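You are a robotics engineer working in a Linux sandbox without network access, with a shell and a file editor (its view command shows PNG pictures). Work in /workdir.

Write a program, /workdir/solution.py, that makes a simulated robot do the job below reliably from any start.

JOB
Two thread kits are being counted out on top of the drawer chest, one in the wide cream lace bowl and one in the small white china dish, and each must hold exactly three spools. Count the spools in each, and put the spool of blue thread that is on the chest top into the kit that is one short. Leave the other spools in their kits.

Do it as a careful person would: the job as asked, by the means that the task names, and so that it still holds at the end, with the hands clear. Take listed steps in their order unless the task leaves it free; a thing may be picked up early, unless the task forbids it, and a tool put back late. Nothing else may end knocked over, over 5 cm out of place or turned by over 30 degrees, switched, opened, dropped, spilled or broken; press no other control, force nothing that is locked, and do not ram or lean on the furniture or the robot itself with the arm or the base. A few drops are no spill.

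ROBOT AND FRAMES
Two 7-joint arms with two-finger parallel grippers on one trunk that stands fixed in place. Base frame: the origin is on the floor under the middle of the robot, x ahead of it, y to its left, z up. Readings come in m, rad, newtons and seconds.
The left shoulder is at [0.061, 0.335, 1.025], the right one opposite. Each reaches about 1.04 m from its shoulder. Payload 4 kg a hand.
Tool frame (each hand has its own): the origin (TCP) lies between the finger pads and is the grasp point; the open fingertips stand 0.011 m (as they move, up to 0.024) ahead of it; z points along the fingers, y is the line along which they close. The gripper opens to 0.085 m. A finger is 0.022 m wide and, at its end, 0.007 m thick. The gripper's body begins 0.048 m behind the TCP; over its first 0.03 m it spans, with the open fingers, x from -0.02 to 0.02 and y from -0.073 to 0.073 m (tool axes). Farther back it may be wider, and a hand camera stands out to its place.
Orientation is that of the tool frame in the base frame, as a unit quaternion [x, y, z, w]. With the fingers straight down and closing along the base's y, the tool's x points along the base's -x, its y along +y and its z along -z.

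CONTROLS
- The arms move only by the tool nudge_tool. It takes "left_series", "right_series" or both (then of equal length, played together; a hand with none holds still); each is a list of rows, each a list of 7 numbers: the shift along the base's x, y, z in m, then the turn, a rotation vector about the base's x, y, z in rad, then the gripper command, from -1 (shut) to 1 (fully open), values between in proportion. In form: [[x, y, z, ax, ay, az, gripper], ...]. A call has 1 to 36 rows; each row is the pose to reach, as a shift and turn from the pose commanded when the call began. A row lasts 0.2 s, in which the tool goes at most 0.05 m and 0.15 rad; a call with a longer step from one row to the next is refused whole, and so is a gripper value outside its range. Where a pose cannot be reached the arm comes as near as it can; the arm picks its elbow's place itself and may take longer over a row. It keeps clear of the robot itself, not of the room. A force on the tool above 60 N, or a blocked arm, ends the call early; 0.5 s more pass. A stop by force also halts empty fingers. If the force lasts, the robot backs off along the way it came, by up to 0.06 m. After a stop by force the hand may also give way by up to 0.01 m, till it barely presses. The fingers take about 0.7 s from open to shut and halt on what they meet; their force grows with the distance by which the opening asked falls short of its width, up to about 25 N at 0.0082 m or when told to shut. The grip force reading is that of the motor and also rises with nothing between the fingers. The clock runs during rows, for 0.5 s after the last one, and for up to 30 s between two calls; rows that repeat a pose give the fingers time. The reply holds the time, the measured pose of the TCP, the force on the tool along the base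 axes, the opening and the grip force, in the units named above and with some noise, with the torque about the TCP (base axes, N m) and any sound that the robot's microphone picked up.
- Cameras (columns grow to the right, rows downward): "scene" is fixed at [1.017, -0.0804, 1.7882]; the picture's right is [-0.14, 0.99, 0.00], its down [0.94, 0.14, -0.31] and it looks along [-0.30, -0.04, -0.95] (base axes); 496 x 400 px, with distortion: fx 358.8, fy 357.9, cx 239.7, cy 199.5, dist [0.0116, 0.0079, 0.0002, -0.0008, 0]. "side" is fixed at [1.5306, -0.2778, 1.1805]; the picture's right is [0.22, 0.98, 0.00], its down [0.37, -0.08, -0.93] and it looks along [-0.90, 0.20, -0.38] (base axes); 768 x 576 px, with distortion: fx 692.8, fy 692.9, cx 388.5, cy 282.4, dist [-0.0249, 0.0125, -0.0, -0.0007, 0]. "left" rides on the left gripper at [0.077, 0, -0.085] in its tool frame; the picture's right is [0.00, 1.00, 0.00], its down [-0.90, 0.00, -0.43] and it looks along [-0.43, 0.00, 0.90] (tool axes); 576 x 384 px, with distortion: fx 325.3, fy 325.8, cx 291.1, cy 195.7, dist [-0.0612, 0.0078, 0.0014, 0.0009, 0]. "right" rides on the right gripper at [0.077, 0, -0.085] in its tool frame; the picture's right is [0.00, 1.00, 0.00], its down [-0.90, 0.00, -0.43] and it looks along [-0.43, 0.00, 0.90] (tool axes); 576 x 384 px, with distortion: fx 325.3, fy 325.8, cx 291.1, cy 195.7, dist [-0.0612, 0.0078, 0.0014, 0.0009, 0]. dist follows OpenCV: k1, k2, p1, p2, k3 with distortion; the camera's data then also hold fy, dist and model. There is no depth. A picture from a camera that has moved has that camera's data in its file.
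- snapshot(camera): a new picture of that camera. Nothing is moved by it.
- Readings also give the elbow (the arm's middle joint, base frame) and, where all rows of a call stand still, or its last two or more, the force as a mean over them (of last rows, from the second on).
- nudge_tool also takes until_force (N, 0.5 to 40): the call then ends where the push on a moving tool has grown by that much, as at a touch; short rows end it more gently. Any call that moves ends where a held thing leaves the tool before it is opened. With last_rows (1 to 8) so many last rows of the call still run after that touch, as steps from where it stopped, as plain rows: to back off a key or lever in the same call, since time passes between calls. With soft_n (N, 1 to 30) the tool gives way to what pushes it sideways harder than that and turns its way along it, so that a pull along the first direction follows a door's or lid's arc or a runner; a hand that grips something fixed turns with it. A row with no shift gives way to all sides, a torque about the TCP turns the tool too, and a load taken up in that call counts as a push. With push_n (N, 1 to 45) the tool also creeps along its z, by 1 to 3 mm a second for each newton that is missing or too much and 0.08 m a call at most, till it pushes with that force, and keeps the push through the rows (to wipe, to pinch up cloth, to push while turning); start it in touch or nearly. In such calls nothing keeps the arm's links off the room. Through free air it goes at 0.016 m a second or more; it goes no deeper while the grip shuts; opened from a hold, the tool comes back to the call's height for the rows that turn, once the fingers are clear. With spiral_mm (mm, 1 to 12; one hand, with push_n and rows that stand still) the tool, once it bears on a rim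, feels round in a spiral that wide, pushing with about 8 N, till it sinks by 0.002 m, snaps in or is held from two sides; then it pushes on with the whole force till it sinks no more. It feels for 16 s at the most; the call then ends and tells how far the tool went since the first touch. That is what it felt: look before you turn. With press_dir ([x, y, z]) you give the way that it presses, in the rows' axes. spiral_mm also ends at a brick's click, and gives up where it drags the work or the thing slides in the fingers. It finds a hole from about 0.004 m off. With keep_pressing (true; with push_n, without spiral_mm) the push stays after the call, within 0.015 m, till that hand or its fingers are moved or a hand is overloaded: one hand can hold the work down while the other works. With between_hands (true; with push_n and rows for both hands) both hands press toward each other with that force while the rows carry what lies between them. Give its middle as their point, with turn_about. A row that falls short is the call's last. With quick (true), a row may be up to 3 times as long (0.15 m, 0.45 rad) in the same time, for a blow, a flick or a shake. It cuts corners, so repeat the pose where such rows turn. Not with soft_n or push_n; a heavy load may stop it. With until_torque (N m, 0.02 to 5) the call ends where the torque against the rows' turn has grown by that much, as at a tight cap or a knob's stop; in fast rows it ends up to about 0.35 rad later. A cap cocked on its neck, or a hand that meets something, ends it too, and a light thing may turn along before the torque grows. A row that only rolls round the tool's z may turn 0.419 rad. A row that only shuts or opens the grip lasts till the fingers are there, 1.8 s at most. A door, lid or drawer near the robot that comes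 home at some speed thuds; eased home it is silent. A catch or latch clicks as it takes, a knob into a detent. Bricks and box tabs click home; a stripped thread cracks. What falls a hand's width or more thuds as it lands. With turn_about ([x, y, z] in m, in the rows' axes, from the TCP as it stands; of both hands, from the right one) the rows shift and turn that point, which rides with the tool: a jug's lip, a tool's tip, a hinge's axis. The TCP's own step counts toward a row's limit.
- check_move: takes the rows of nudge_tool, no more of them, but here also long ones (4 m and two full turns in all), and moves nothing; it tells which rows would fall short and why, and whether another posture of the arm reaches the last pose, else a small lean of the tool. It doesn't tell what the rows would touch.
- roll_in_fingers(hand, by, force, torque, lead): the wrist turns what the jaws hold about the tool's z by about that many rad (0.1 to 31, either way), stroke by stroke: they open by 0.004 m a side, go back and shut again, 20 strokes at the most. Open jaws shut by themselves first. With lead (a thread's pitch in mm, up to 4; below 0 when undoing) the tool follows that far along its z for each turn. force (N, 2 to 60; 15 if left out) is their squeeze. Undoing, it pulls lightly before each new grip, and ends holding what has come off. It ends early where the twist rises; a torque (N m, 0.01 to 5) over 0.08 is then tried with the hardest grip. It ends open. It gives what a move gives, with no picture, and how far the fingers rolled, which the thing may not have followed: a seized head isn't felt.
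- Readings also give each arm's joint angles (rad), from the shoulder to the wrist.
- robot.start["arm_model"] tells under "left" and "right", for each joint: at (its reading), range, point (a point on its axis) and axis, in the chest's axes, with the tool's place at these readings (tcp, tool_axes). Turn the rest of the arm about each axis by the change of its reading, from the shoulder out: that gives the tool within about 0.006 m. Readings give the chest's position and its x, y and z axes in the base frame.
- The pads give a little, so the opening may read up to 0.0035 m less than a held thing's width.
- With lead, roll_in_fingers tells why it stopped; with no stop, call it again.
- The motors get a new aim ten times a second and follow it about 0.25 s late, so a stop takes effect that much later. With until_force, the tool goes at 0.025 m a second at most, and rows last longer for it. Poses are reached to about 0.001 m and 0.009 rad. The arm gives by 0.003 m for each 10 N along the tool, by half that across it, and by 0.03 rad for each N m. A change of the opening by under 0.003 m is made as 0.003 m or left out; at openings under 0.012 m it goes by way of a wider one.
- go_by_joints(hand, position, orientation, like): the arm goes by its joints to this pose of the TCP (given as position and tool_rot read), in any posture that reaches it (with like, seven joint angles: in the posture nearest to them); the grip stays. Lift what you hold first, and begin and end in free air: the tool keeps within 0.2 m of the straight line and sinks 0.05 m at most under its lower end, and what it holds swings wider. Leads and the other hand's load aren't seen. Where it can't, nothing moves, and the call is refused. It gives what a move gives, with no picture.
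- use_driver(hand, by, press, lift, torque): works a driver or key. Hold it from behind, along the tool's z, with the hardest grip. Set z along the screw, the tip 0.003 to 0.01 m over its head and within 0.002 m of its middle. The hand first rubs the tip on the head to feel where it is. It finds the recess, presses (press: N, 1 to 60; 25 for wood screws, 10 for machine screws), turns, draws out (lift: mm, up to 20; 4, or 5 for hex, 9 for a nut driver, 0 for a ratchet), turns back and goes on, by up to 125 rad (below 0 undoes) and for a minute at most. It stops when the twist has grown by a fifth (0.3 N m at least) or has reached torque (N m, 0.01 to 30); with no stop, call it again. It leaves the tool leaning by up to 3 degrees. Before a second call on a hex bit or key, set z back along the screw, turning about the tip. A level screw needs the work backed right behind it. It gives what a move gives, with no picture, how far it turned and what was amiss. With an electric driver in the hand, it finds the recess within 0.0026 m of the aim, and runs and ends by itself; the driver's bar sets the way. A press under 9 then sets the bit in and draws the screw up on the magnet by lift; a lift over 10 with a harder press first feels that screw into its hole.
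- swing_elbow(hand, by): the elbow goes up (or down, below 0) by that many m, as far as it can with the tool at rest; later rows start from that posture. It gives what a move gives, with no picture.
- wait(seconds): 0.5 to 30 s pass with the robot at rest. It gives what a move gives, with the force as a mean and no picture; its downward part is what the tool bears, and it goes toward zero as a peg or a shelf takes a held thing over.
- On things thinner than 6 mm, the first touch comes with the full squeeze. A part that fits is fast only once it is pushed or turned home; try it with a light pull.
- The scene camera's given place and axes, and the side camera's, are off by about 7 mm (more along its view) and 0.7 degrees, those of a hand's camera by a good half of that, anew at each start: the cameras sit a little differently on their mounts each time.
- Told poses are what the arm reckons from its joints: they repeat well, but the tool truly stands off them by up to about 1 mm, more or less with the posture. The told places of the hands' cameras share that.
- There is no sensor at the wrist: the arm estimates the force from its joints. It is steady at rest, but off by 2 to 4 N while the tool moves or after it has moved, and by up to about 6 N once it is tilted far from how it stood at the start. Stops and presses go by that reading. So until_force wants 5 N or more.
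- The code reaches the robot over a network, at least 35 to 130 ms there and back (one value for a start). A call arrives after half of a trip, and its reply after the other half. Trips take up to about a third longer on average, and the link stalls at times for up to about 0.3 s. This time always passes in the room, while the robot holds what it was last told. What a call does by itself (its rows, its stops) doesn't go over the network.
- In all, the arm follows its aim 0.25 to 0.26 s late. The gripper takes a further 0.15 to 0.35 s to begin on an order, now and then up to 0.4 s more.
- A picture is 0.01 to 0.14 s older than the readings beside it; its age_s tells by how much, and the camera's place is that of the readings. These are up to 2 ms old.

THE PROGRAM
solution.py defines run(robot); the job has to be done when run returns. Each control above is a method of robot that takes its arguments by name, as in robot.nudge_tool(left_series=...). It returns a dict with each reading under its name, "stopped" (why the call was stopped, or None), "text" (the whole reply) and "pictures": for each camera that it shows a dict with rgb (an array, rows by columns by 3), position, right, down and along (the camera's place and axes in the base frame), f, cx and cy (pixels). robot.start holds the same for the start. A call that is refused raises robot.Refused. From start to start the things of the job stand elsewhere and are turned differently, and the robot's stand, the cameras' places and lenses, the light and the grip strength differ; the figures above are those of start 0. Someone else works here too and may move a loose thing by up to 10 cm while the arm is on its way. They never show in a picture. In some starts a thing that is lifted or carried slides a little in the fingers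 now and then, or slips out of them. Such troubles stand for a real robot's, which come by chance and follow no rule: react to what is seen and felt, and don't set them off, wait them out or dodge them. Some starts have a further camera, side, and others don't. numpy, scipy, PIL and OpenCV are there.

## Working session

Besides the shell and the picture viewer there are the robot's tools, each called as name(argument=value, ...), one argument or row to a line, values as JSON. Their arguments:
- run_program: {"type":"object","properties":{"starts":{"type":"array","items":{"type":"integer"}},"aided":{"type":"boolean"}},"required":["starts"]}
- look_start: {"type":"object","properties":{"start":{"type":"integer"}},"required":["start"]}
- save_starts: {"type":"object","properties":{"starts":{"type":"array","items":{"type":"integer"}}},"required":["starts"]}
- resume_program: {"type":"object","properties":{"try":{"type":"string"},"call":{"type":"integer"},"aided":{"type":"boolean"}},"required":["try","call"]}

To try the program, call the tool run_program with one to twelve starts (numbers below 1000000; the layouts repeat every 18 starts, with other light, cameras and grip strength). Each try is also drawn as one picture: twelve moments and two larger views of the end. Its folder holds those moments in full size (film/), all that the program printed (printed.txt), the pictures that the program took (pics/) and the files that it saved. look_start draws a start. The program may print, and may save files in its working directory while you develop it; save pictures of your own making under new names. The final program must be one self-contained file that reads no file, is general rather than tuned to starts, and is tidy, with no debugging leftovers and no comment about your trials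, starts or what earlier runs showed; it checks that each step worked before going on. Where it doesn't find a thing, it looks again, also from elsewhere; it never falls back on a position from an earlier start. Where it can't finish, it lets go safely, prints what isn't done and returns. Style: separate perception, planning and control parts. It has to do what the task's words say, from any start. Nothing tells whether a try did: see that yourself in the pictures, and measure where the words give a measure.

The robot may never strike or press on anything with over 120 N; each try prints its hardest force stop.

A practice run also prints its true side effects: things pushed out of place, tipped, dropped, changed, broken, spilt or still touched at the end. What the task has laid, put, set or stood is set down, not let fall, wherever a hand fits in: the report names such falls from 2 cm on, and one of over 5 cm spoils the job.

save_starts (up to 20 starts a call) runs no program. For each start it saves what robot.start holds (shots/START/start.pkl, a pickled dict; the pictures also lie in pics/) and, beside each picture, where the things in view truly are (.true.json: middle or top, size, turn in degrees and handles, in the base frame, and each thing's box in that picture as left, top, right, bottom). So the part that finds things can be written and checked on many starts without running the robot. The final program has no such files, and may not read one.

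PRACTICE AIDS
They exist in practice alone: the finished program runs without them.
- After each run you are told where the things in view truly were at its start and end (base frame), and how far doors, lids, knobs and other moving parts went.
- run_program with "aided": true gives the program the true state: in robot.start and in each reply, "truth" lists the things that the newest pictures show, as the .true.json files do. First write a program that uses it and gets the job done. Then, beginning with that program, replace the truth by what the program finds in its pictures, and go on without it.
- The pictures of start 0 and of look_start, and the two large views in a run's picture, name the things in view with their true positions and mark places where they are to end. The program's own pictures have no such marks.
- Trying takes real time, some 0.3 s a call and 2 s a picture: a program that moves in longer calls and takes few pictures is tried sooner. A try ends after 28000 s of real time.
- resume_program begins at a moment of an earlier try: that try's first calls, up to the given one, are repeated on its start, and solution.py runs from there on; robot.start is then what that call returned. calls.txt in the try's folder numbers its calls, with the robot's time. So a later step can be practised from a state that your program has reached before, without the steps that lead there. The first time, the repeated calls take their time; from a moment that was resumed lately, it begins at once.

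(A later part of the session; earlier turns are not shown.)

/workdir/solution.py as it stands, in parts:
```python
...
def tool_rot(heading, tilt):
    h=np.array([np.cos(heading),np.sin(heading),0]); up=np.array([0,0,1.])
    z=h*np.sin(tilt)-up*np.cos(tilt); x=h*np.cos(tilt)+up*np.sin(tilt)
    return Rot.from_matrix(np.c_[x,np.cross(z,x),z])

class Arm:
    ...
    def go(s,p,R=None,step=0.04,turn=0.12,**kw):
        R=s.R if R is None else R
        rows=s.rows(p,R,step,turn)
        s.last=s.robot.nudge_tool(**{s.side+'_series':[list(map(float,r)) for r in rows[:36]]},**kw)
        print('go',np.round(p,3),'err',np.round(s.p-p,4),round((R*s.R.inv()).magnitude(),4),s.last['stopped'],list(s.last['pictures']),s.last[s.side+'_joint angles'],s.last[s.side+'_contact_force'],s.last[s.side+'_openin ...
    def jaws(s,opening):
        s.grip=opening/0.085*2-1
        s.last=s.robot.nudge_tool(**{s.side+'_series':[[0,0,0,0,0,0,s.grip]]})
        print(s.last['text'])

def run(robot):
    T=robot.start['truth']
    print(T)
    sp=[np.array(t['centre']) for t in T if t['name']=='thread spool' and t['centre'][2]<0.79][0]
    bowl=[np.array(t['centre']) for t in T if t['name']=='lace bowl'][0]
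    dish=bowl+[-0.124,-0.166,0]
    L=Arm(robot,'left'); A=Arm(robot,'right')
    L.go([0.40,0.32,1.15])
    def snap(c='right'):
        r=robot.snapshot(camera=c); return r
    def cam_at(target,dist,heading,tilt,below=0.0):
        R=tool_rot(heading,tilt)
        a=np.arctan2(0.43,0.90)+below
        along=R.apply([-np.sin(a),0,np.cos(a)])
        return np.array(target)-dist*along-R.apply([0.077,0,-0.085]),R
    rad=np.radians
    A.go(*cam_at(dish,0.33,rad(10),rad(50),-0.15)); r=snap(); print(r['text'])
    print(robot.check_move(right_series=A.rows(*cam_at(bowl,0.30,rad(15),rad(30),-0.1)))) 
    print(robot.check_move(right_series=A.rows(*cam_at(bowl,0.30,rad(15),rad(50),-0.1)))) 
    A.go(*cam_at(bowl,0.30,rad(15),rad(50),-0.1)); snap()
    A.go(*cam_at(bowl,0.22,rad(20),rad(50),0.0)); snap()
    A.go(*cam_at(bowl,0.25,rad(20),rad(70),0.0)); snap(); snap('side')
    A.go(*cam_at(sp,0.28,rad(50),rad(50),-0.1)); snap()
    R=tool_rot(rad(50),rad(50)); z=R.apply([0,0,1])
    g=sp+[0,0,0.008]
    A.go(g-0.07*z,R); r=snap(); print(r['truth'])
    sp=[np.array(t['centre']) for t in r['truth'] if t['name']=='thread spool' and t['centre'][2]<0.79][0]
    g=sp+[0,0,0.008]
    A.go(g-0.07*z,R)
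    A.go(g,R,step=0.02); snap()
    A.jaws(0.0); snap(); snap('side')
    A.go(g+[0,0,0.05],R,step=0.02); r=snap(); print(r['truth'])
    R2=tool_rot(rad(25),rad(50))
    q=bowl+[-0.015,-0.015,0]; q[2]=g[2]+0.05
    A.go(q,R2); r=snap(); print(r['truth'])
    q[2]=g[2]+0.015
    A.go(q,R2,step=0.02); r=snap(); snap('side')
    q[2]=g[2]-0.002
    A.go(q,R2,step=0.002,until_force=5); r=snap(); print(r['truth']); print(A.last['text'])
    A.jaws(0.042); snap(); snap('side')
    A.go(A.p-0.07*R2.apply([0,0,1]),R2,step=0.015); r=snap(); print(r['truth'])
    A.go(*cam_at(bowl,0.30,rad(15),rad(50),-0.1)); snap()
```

View /workdir/runs/002_start0/film.png

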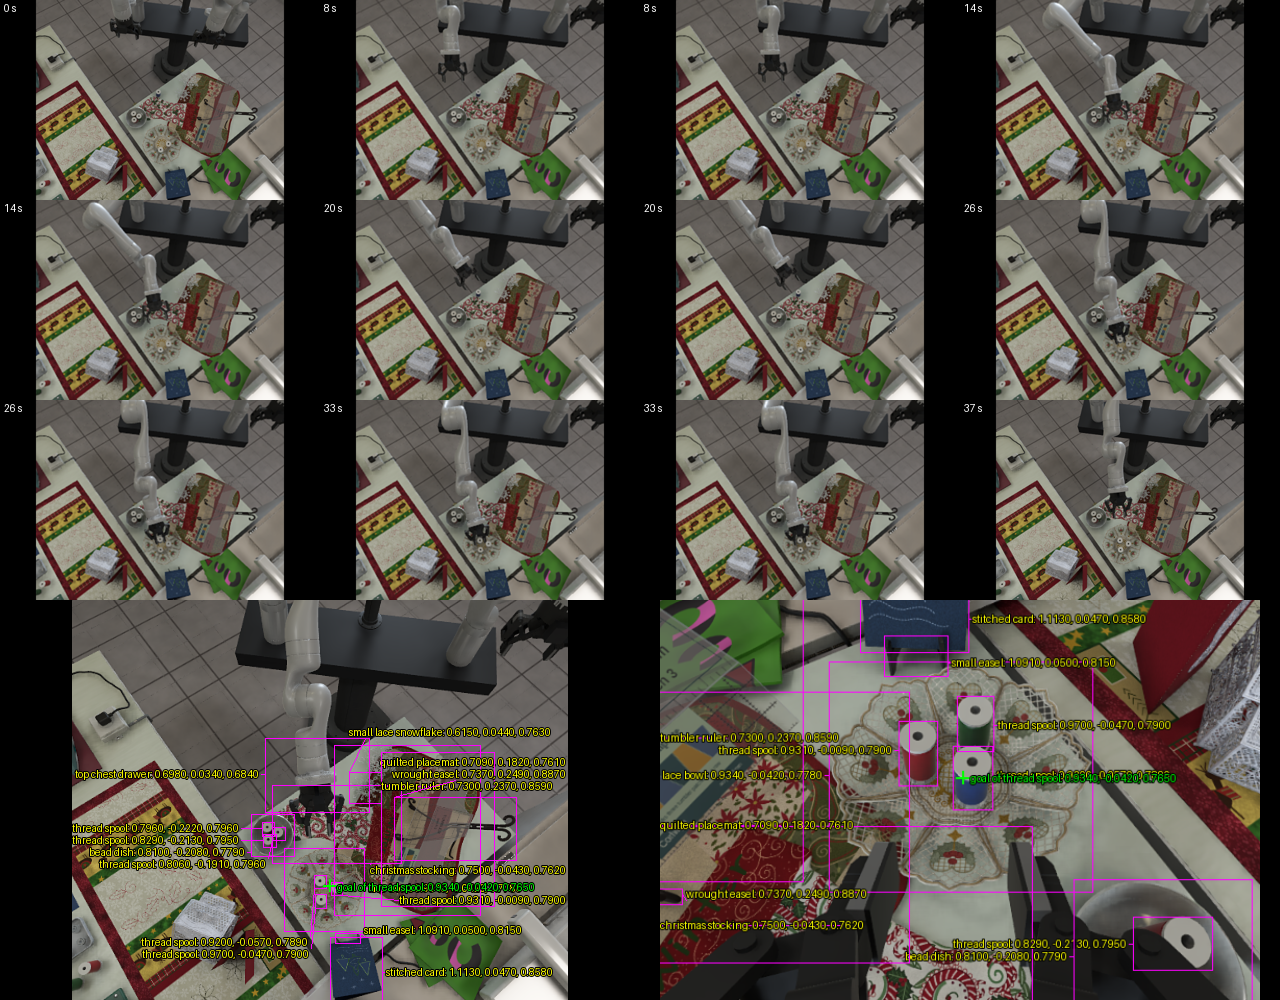

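```bash
cd /workdir; cat > dev/mont.py <<'E'
import sys, cv2, numpy as np, os
out=sys.argv[1]; cols=int(sys.argv[2]); w=int(sys.argv[3]); ims=[]
for f in sys.argv[4:]:
    im=cv2.imread(f); h=w*2//3
    s=min(w/im.shape[1],h/im.shape[0]); im=cv2.resize(im,None,fx=s,fy=s,interpolation=cv2.INTER_AREA)
    c=np.zeros((h,w,3),np.uint8); c[:im.shape[0],:im.shape[1]]=im[:h,:w]
    cv2.putText(c,'/'.join(f.split('/')[-3::2]),(3,14),0,0.45,(0,255,255),1); ims.append(c)
while len(ims)%cols: ims.append(ims[0]*0)
cv2.imwrite(out,np.vstack([np.hstack(ims[i:i+cols]) for i in range(0,len(ims),cols)]))
E
P=runs/002_start0/pics; python3 dev/mont.py dev/m.png 3 576 $P/0{04,08,10,13,16,18,22,24,27,30,32,41}_right.png; python3 dev/mont.py dev/m2.png 2 768 $P/0{25,33}_side.png; grep "^\[{" runs/002_start0/printed.txt | tail -1 | python3 -c "
import sys
for t in eval(sys.stdin.read()): print(t['name'],t['centre'],t.get('size'),t.get('tilt'),t.get('foot_top_z'))"
```

```text
thread spool [0.92, -0.057, 0.789] [0.031, 0.03, 0.054] 0 [0.762, 0.816]
lace bowl [0.934, -0.042, 0.778] [0.217, 0.217, 0.037] 0 [0.76, 0.797]
thread spool [0.931, -0.009, 0.79] [0.031, 0.03, 0.054] 4 [0.762, 0.819]
thread spool [0.97, -0.047, 0.79] [0.031, 0.03, 0.054] 5 [0.762, 0.819]
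thread spool [0.806, -0.191, 0.796] [0.031, 0.03, 0.054] 1 [0.768, 0.823]
thread spool [0.829, -0.213, 0.795] [0.031, 0.03, 0.054] 4 [0.766, 0.823]
bead dish [0.81, -0.208, 0.779] [0.12, 0.117, 0.037] 3 [0.758, 0.801]
christmas stocking [0.75, -0.043, 0.762] None None None
thread spool [0.796, -0.222, 0.796] [0.031, 0.03, 0.054] 2 [0.769, 0.824]
top chest drawer [0.698, 0.034, 0.684] None None None
small easel [1.091, 0.05, 0.815] [0.062, 0.092, 0.11] 0 [0.76, 0.87]
stitched card [1.113, 0.047, 0.858] [0.104, 0.015, 0.183] 32 [0.77, 0.945]
lace card [1.14, -0.223, 0.819] [0.112, 0.095, 0.145] 0 [0.747, 0.891]
small lace snowflake [0.615, 0.044, 0.763] [0.1, 0.087, 0.002] 1 [0.76, 0.767]
second chest drawer [0.698, 0.034, 0.601] None None None
quilted placemat [0.709, 0.182, 0.761] None None None
```

View /workdir/dev/m.png

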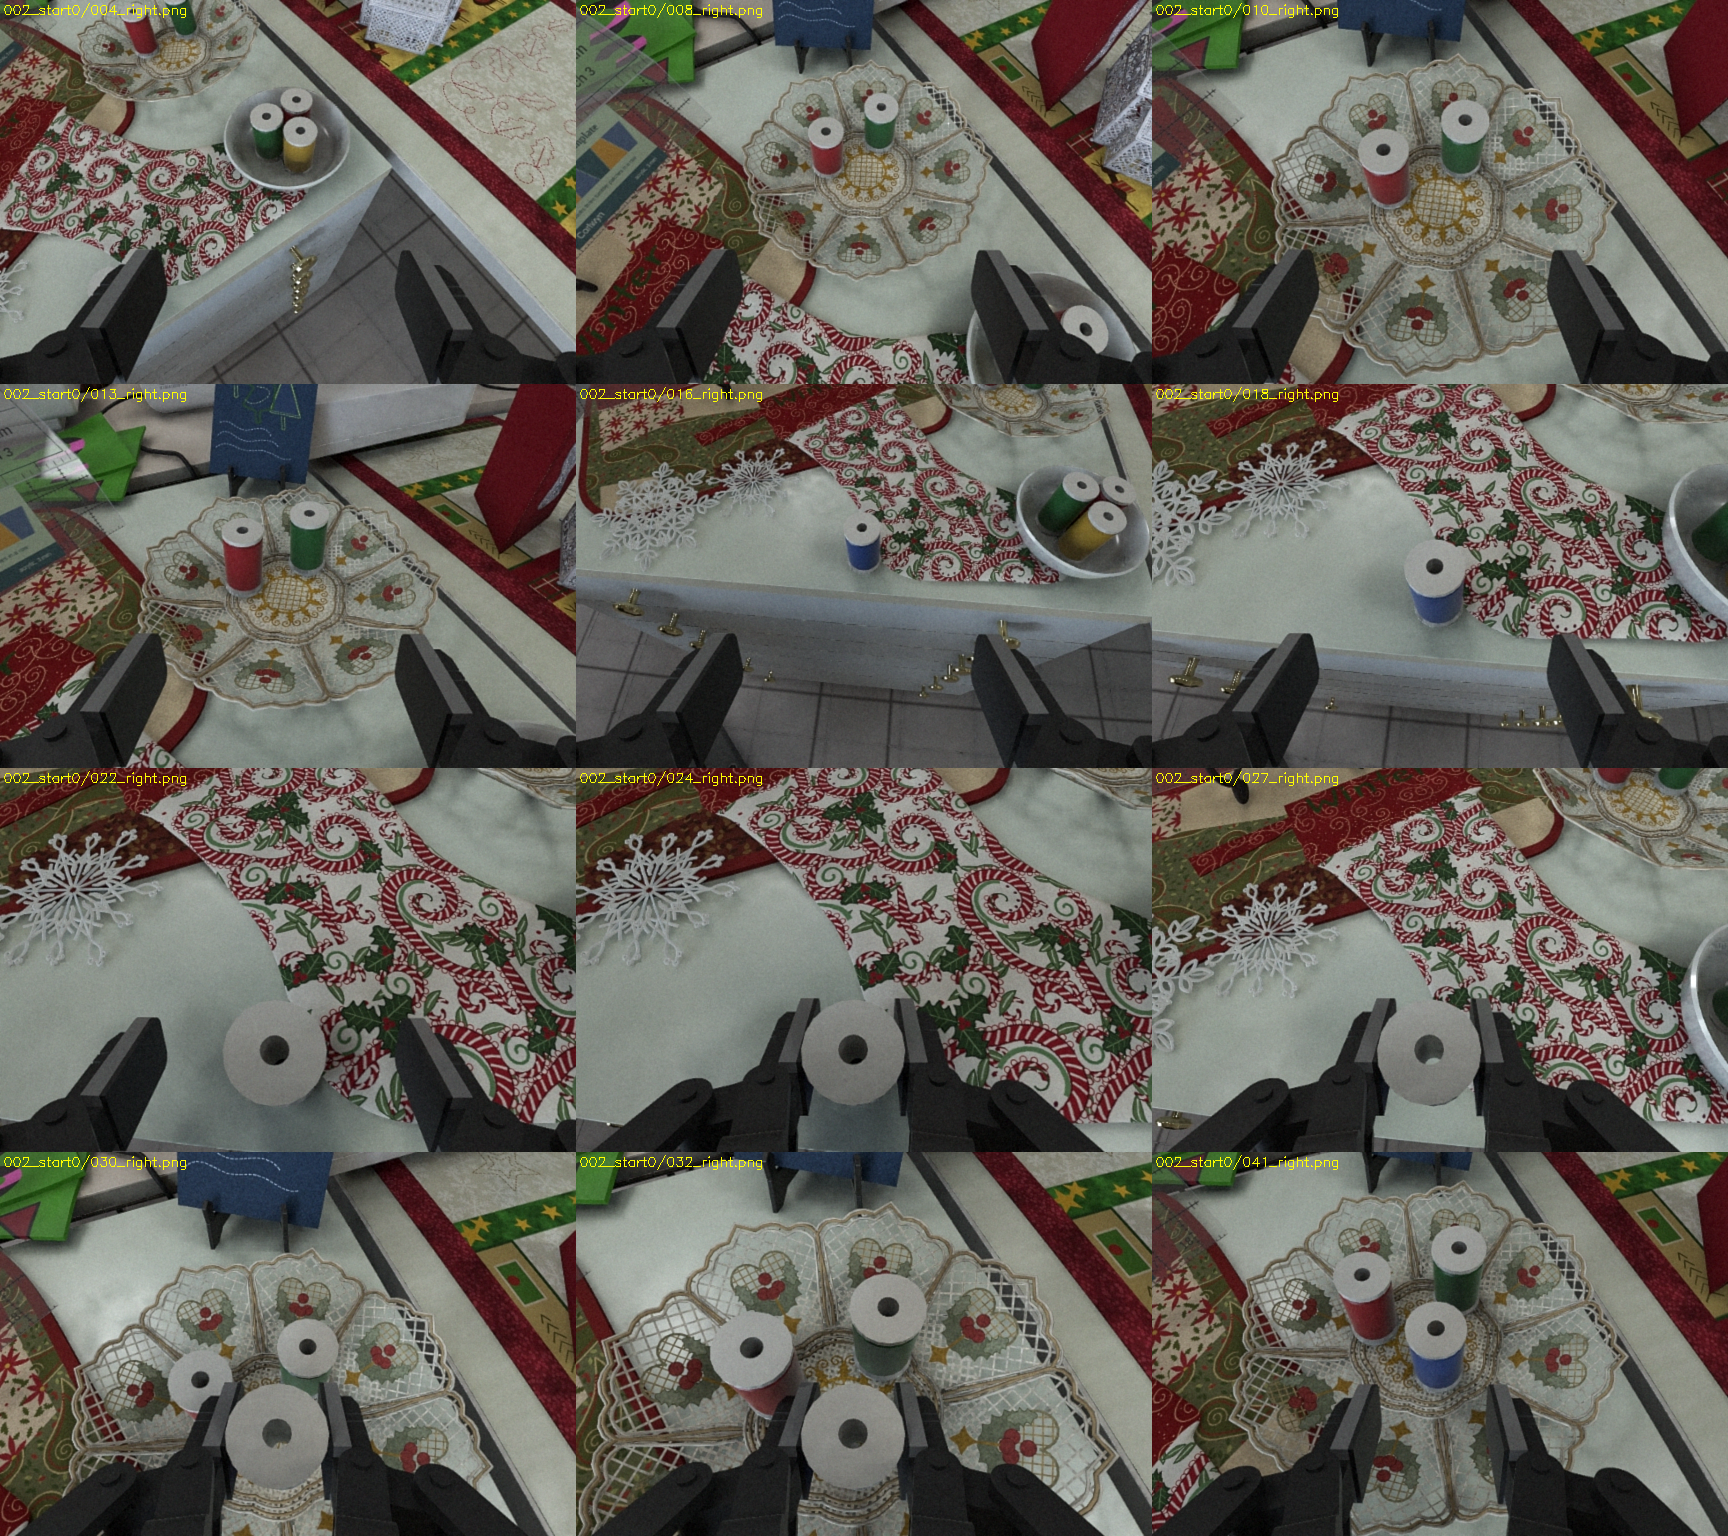

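View /workdir/dev/m2.png

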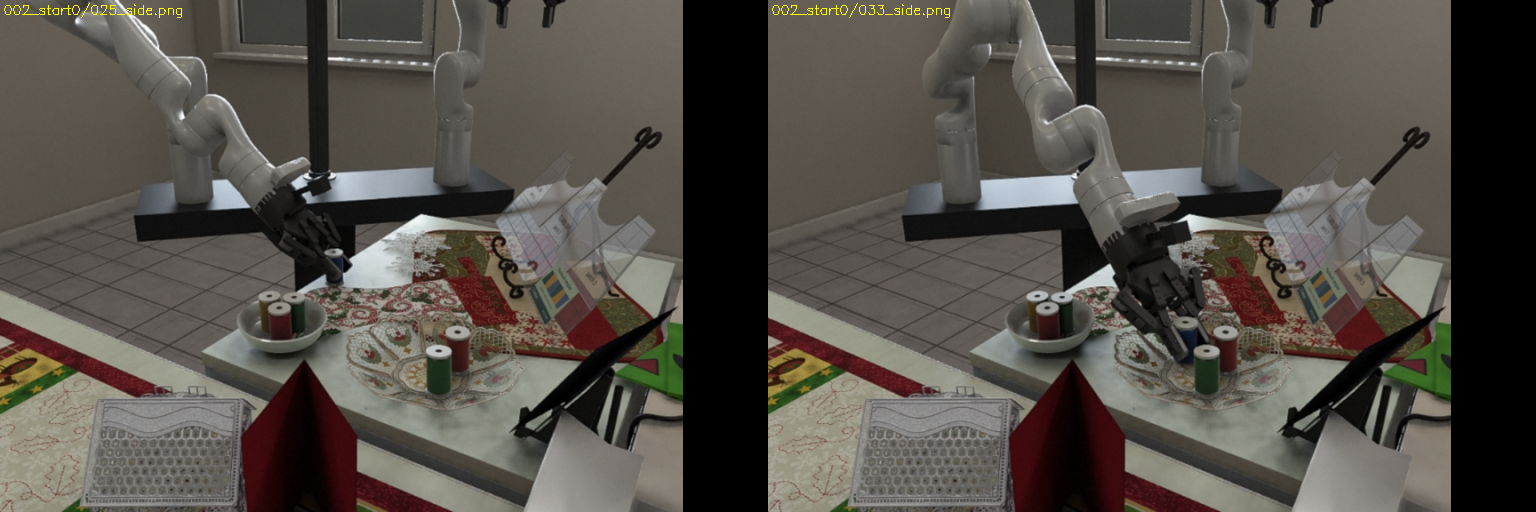

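```bash
cd /workdir; python3 - <<'E'
s=open('solution.py').read()
head=s[:s.index('def run(robot)')]
head=head.replace("""        print('go',np.round(p,3)""","""        if s.last['stopped'] or np.linalg.norm(s.p-p)>0.004: print('go',np.round(p,3)""").replace("        print(s.last['text'])\n","")
open('solution.py','w').write(head+'''
def run(robot):
    log=[]; known={}
    def note(r,tag):
        T=r['truth']
        cur=[t for t in T if t['name'] in('thread spool','lace bowl','bead dish')]
        for t in cur:
            if t['name']!='thread spool':
                c=np.array(t['centre'])
                if t['name'] in known and np.linalg.norm(known[t['name']]-c)>0.002: print('MOVED',t['name'],known[t['name']],c)
                known[t['name']]=c
        sp=[t for t in cur if t['name']=='thread spool']
        if 'blue' not in known: known['blue']=min([np.array(t['centre']) for t in sp],key=lambda c:c[0])
        return sp
    L=Arm(robot,'left'); A=Arm(robot,'right')
    note(robot.start,'start')
    def snap(tag,c='right',held=False):
        r=robot.snapshot(camera=c); sp=note(r,tag)
        log.append(dict(tag=tag,cam=c,pic=r['pictures'][c],truth=r['truth'],read={k:v for k,v in A.last.items() if k not in('pictures','truth')}))
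        ref=A.p if held else known['blue']
        t=min(sp,key=lambda t:np.linalg.norm(np.array(t['centre'])-ref))
        c=np.array(t['centre'])
        if held: print(tag,'t',A.last['t'],'rel',np.round(c-A.p,4),'tilt',t['tilt'],A.last['right_opening'],A.last['right_grasp_force'])
        elif np.linalg.norm(c-ref)<0.105:
            if np.linalg.norm(c-ref)>0.002: print(tag,'MOVED blue',ref,c,t['tilt'],'hand',A.p)
            known['blue']=c
    def cam_at(target,dist,heading,tilt,below=0.0):
        R=tool_rot(heading,tilt)
        a=np.arctan2(0.43,0.90)+below
        along=R.apply([-np.sin(a),0,np.cos(a)])
        return np.array(target)-dist*along-R.apply([0.077,0,-0.085]),R
    rad=np.radians
    L.go([0.40,0.30,1.15])
    bowl=known['lace bowl']; dish=bowl+[-0.124,-0.166,0]
    A.go(*cam_at(dish,0.28,rad(10),rad(45),-0.1)); snap('dish')
    A.go(*cam_at(bowl,0.27,rad(15),rad(48),-0.1)); snap('bowl')
    A.go(*cam_at(known['blue'],0.28,rad(60),rad(45),-0.05)); snap('far')
    R=tool_rot(rad(65),rad(50)); z=R.apply([0,0,1])
    for k in range(3):
        g=known['blue']+[0,0,0.008]
        A.go(g-0.07*z,R); snap('pre')
        if np.linalg.norm(g-known['blue']-[0,0,0.008])<0.002: break
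    A.go(g,R,step=0.02); snap('at')
    A.jaws(0.0); snap('shut',held=True)
    A.go(g+[0,0,0.045],R,step=0.02); snap('lift',held=True)
    R2=tool_rot(rad(25),rad(50))
    q=known['lace bowl']+[-0.015,-0.015,0]; q[2]=g[2]+0.045
    A.go((A.p+q)/2,tool_rot(rad(45),rad(50)),step=0.025); snap('mid',held=True)
    A.go(q-[0.04,0.02,0],R2,step=0.025); snap('near',held=True)
    if A.last['right_opening']>0.02:
        q=known['lace bowl']+[-0.015,-0.015,0]; q[2]=g[2]+0.015
        A.go(q+[0,0,0.03],R2,step=0.02)
        A.go(q,R2,step=0.02); snap('low',held=True)
        q[2]=g[2]-0.003
        A.go(q,R2,step=0.002,until_force=5); snap('down',held=True); print(A.last['right_contact_force'])
        A.jaws(0.042)
        A.go(A.p-0.07*R2.apply([0,0,1]),R2,step=0.015); snap('back')
    else: print(A.last['text'])
    A.go(*cam_at(bowl,0.30,rad(15),rad(50),-0.1)); snap('end'); snap('end','scene')
    pickle.dump(log,open('log.pkl','wb'))
''')
E
```

```text
(no output)
```

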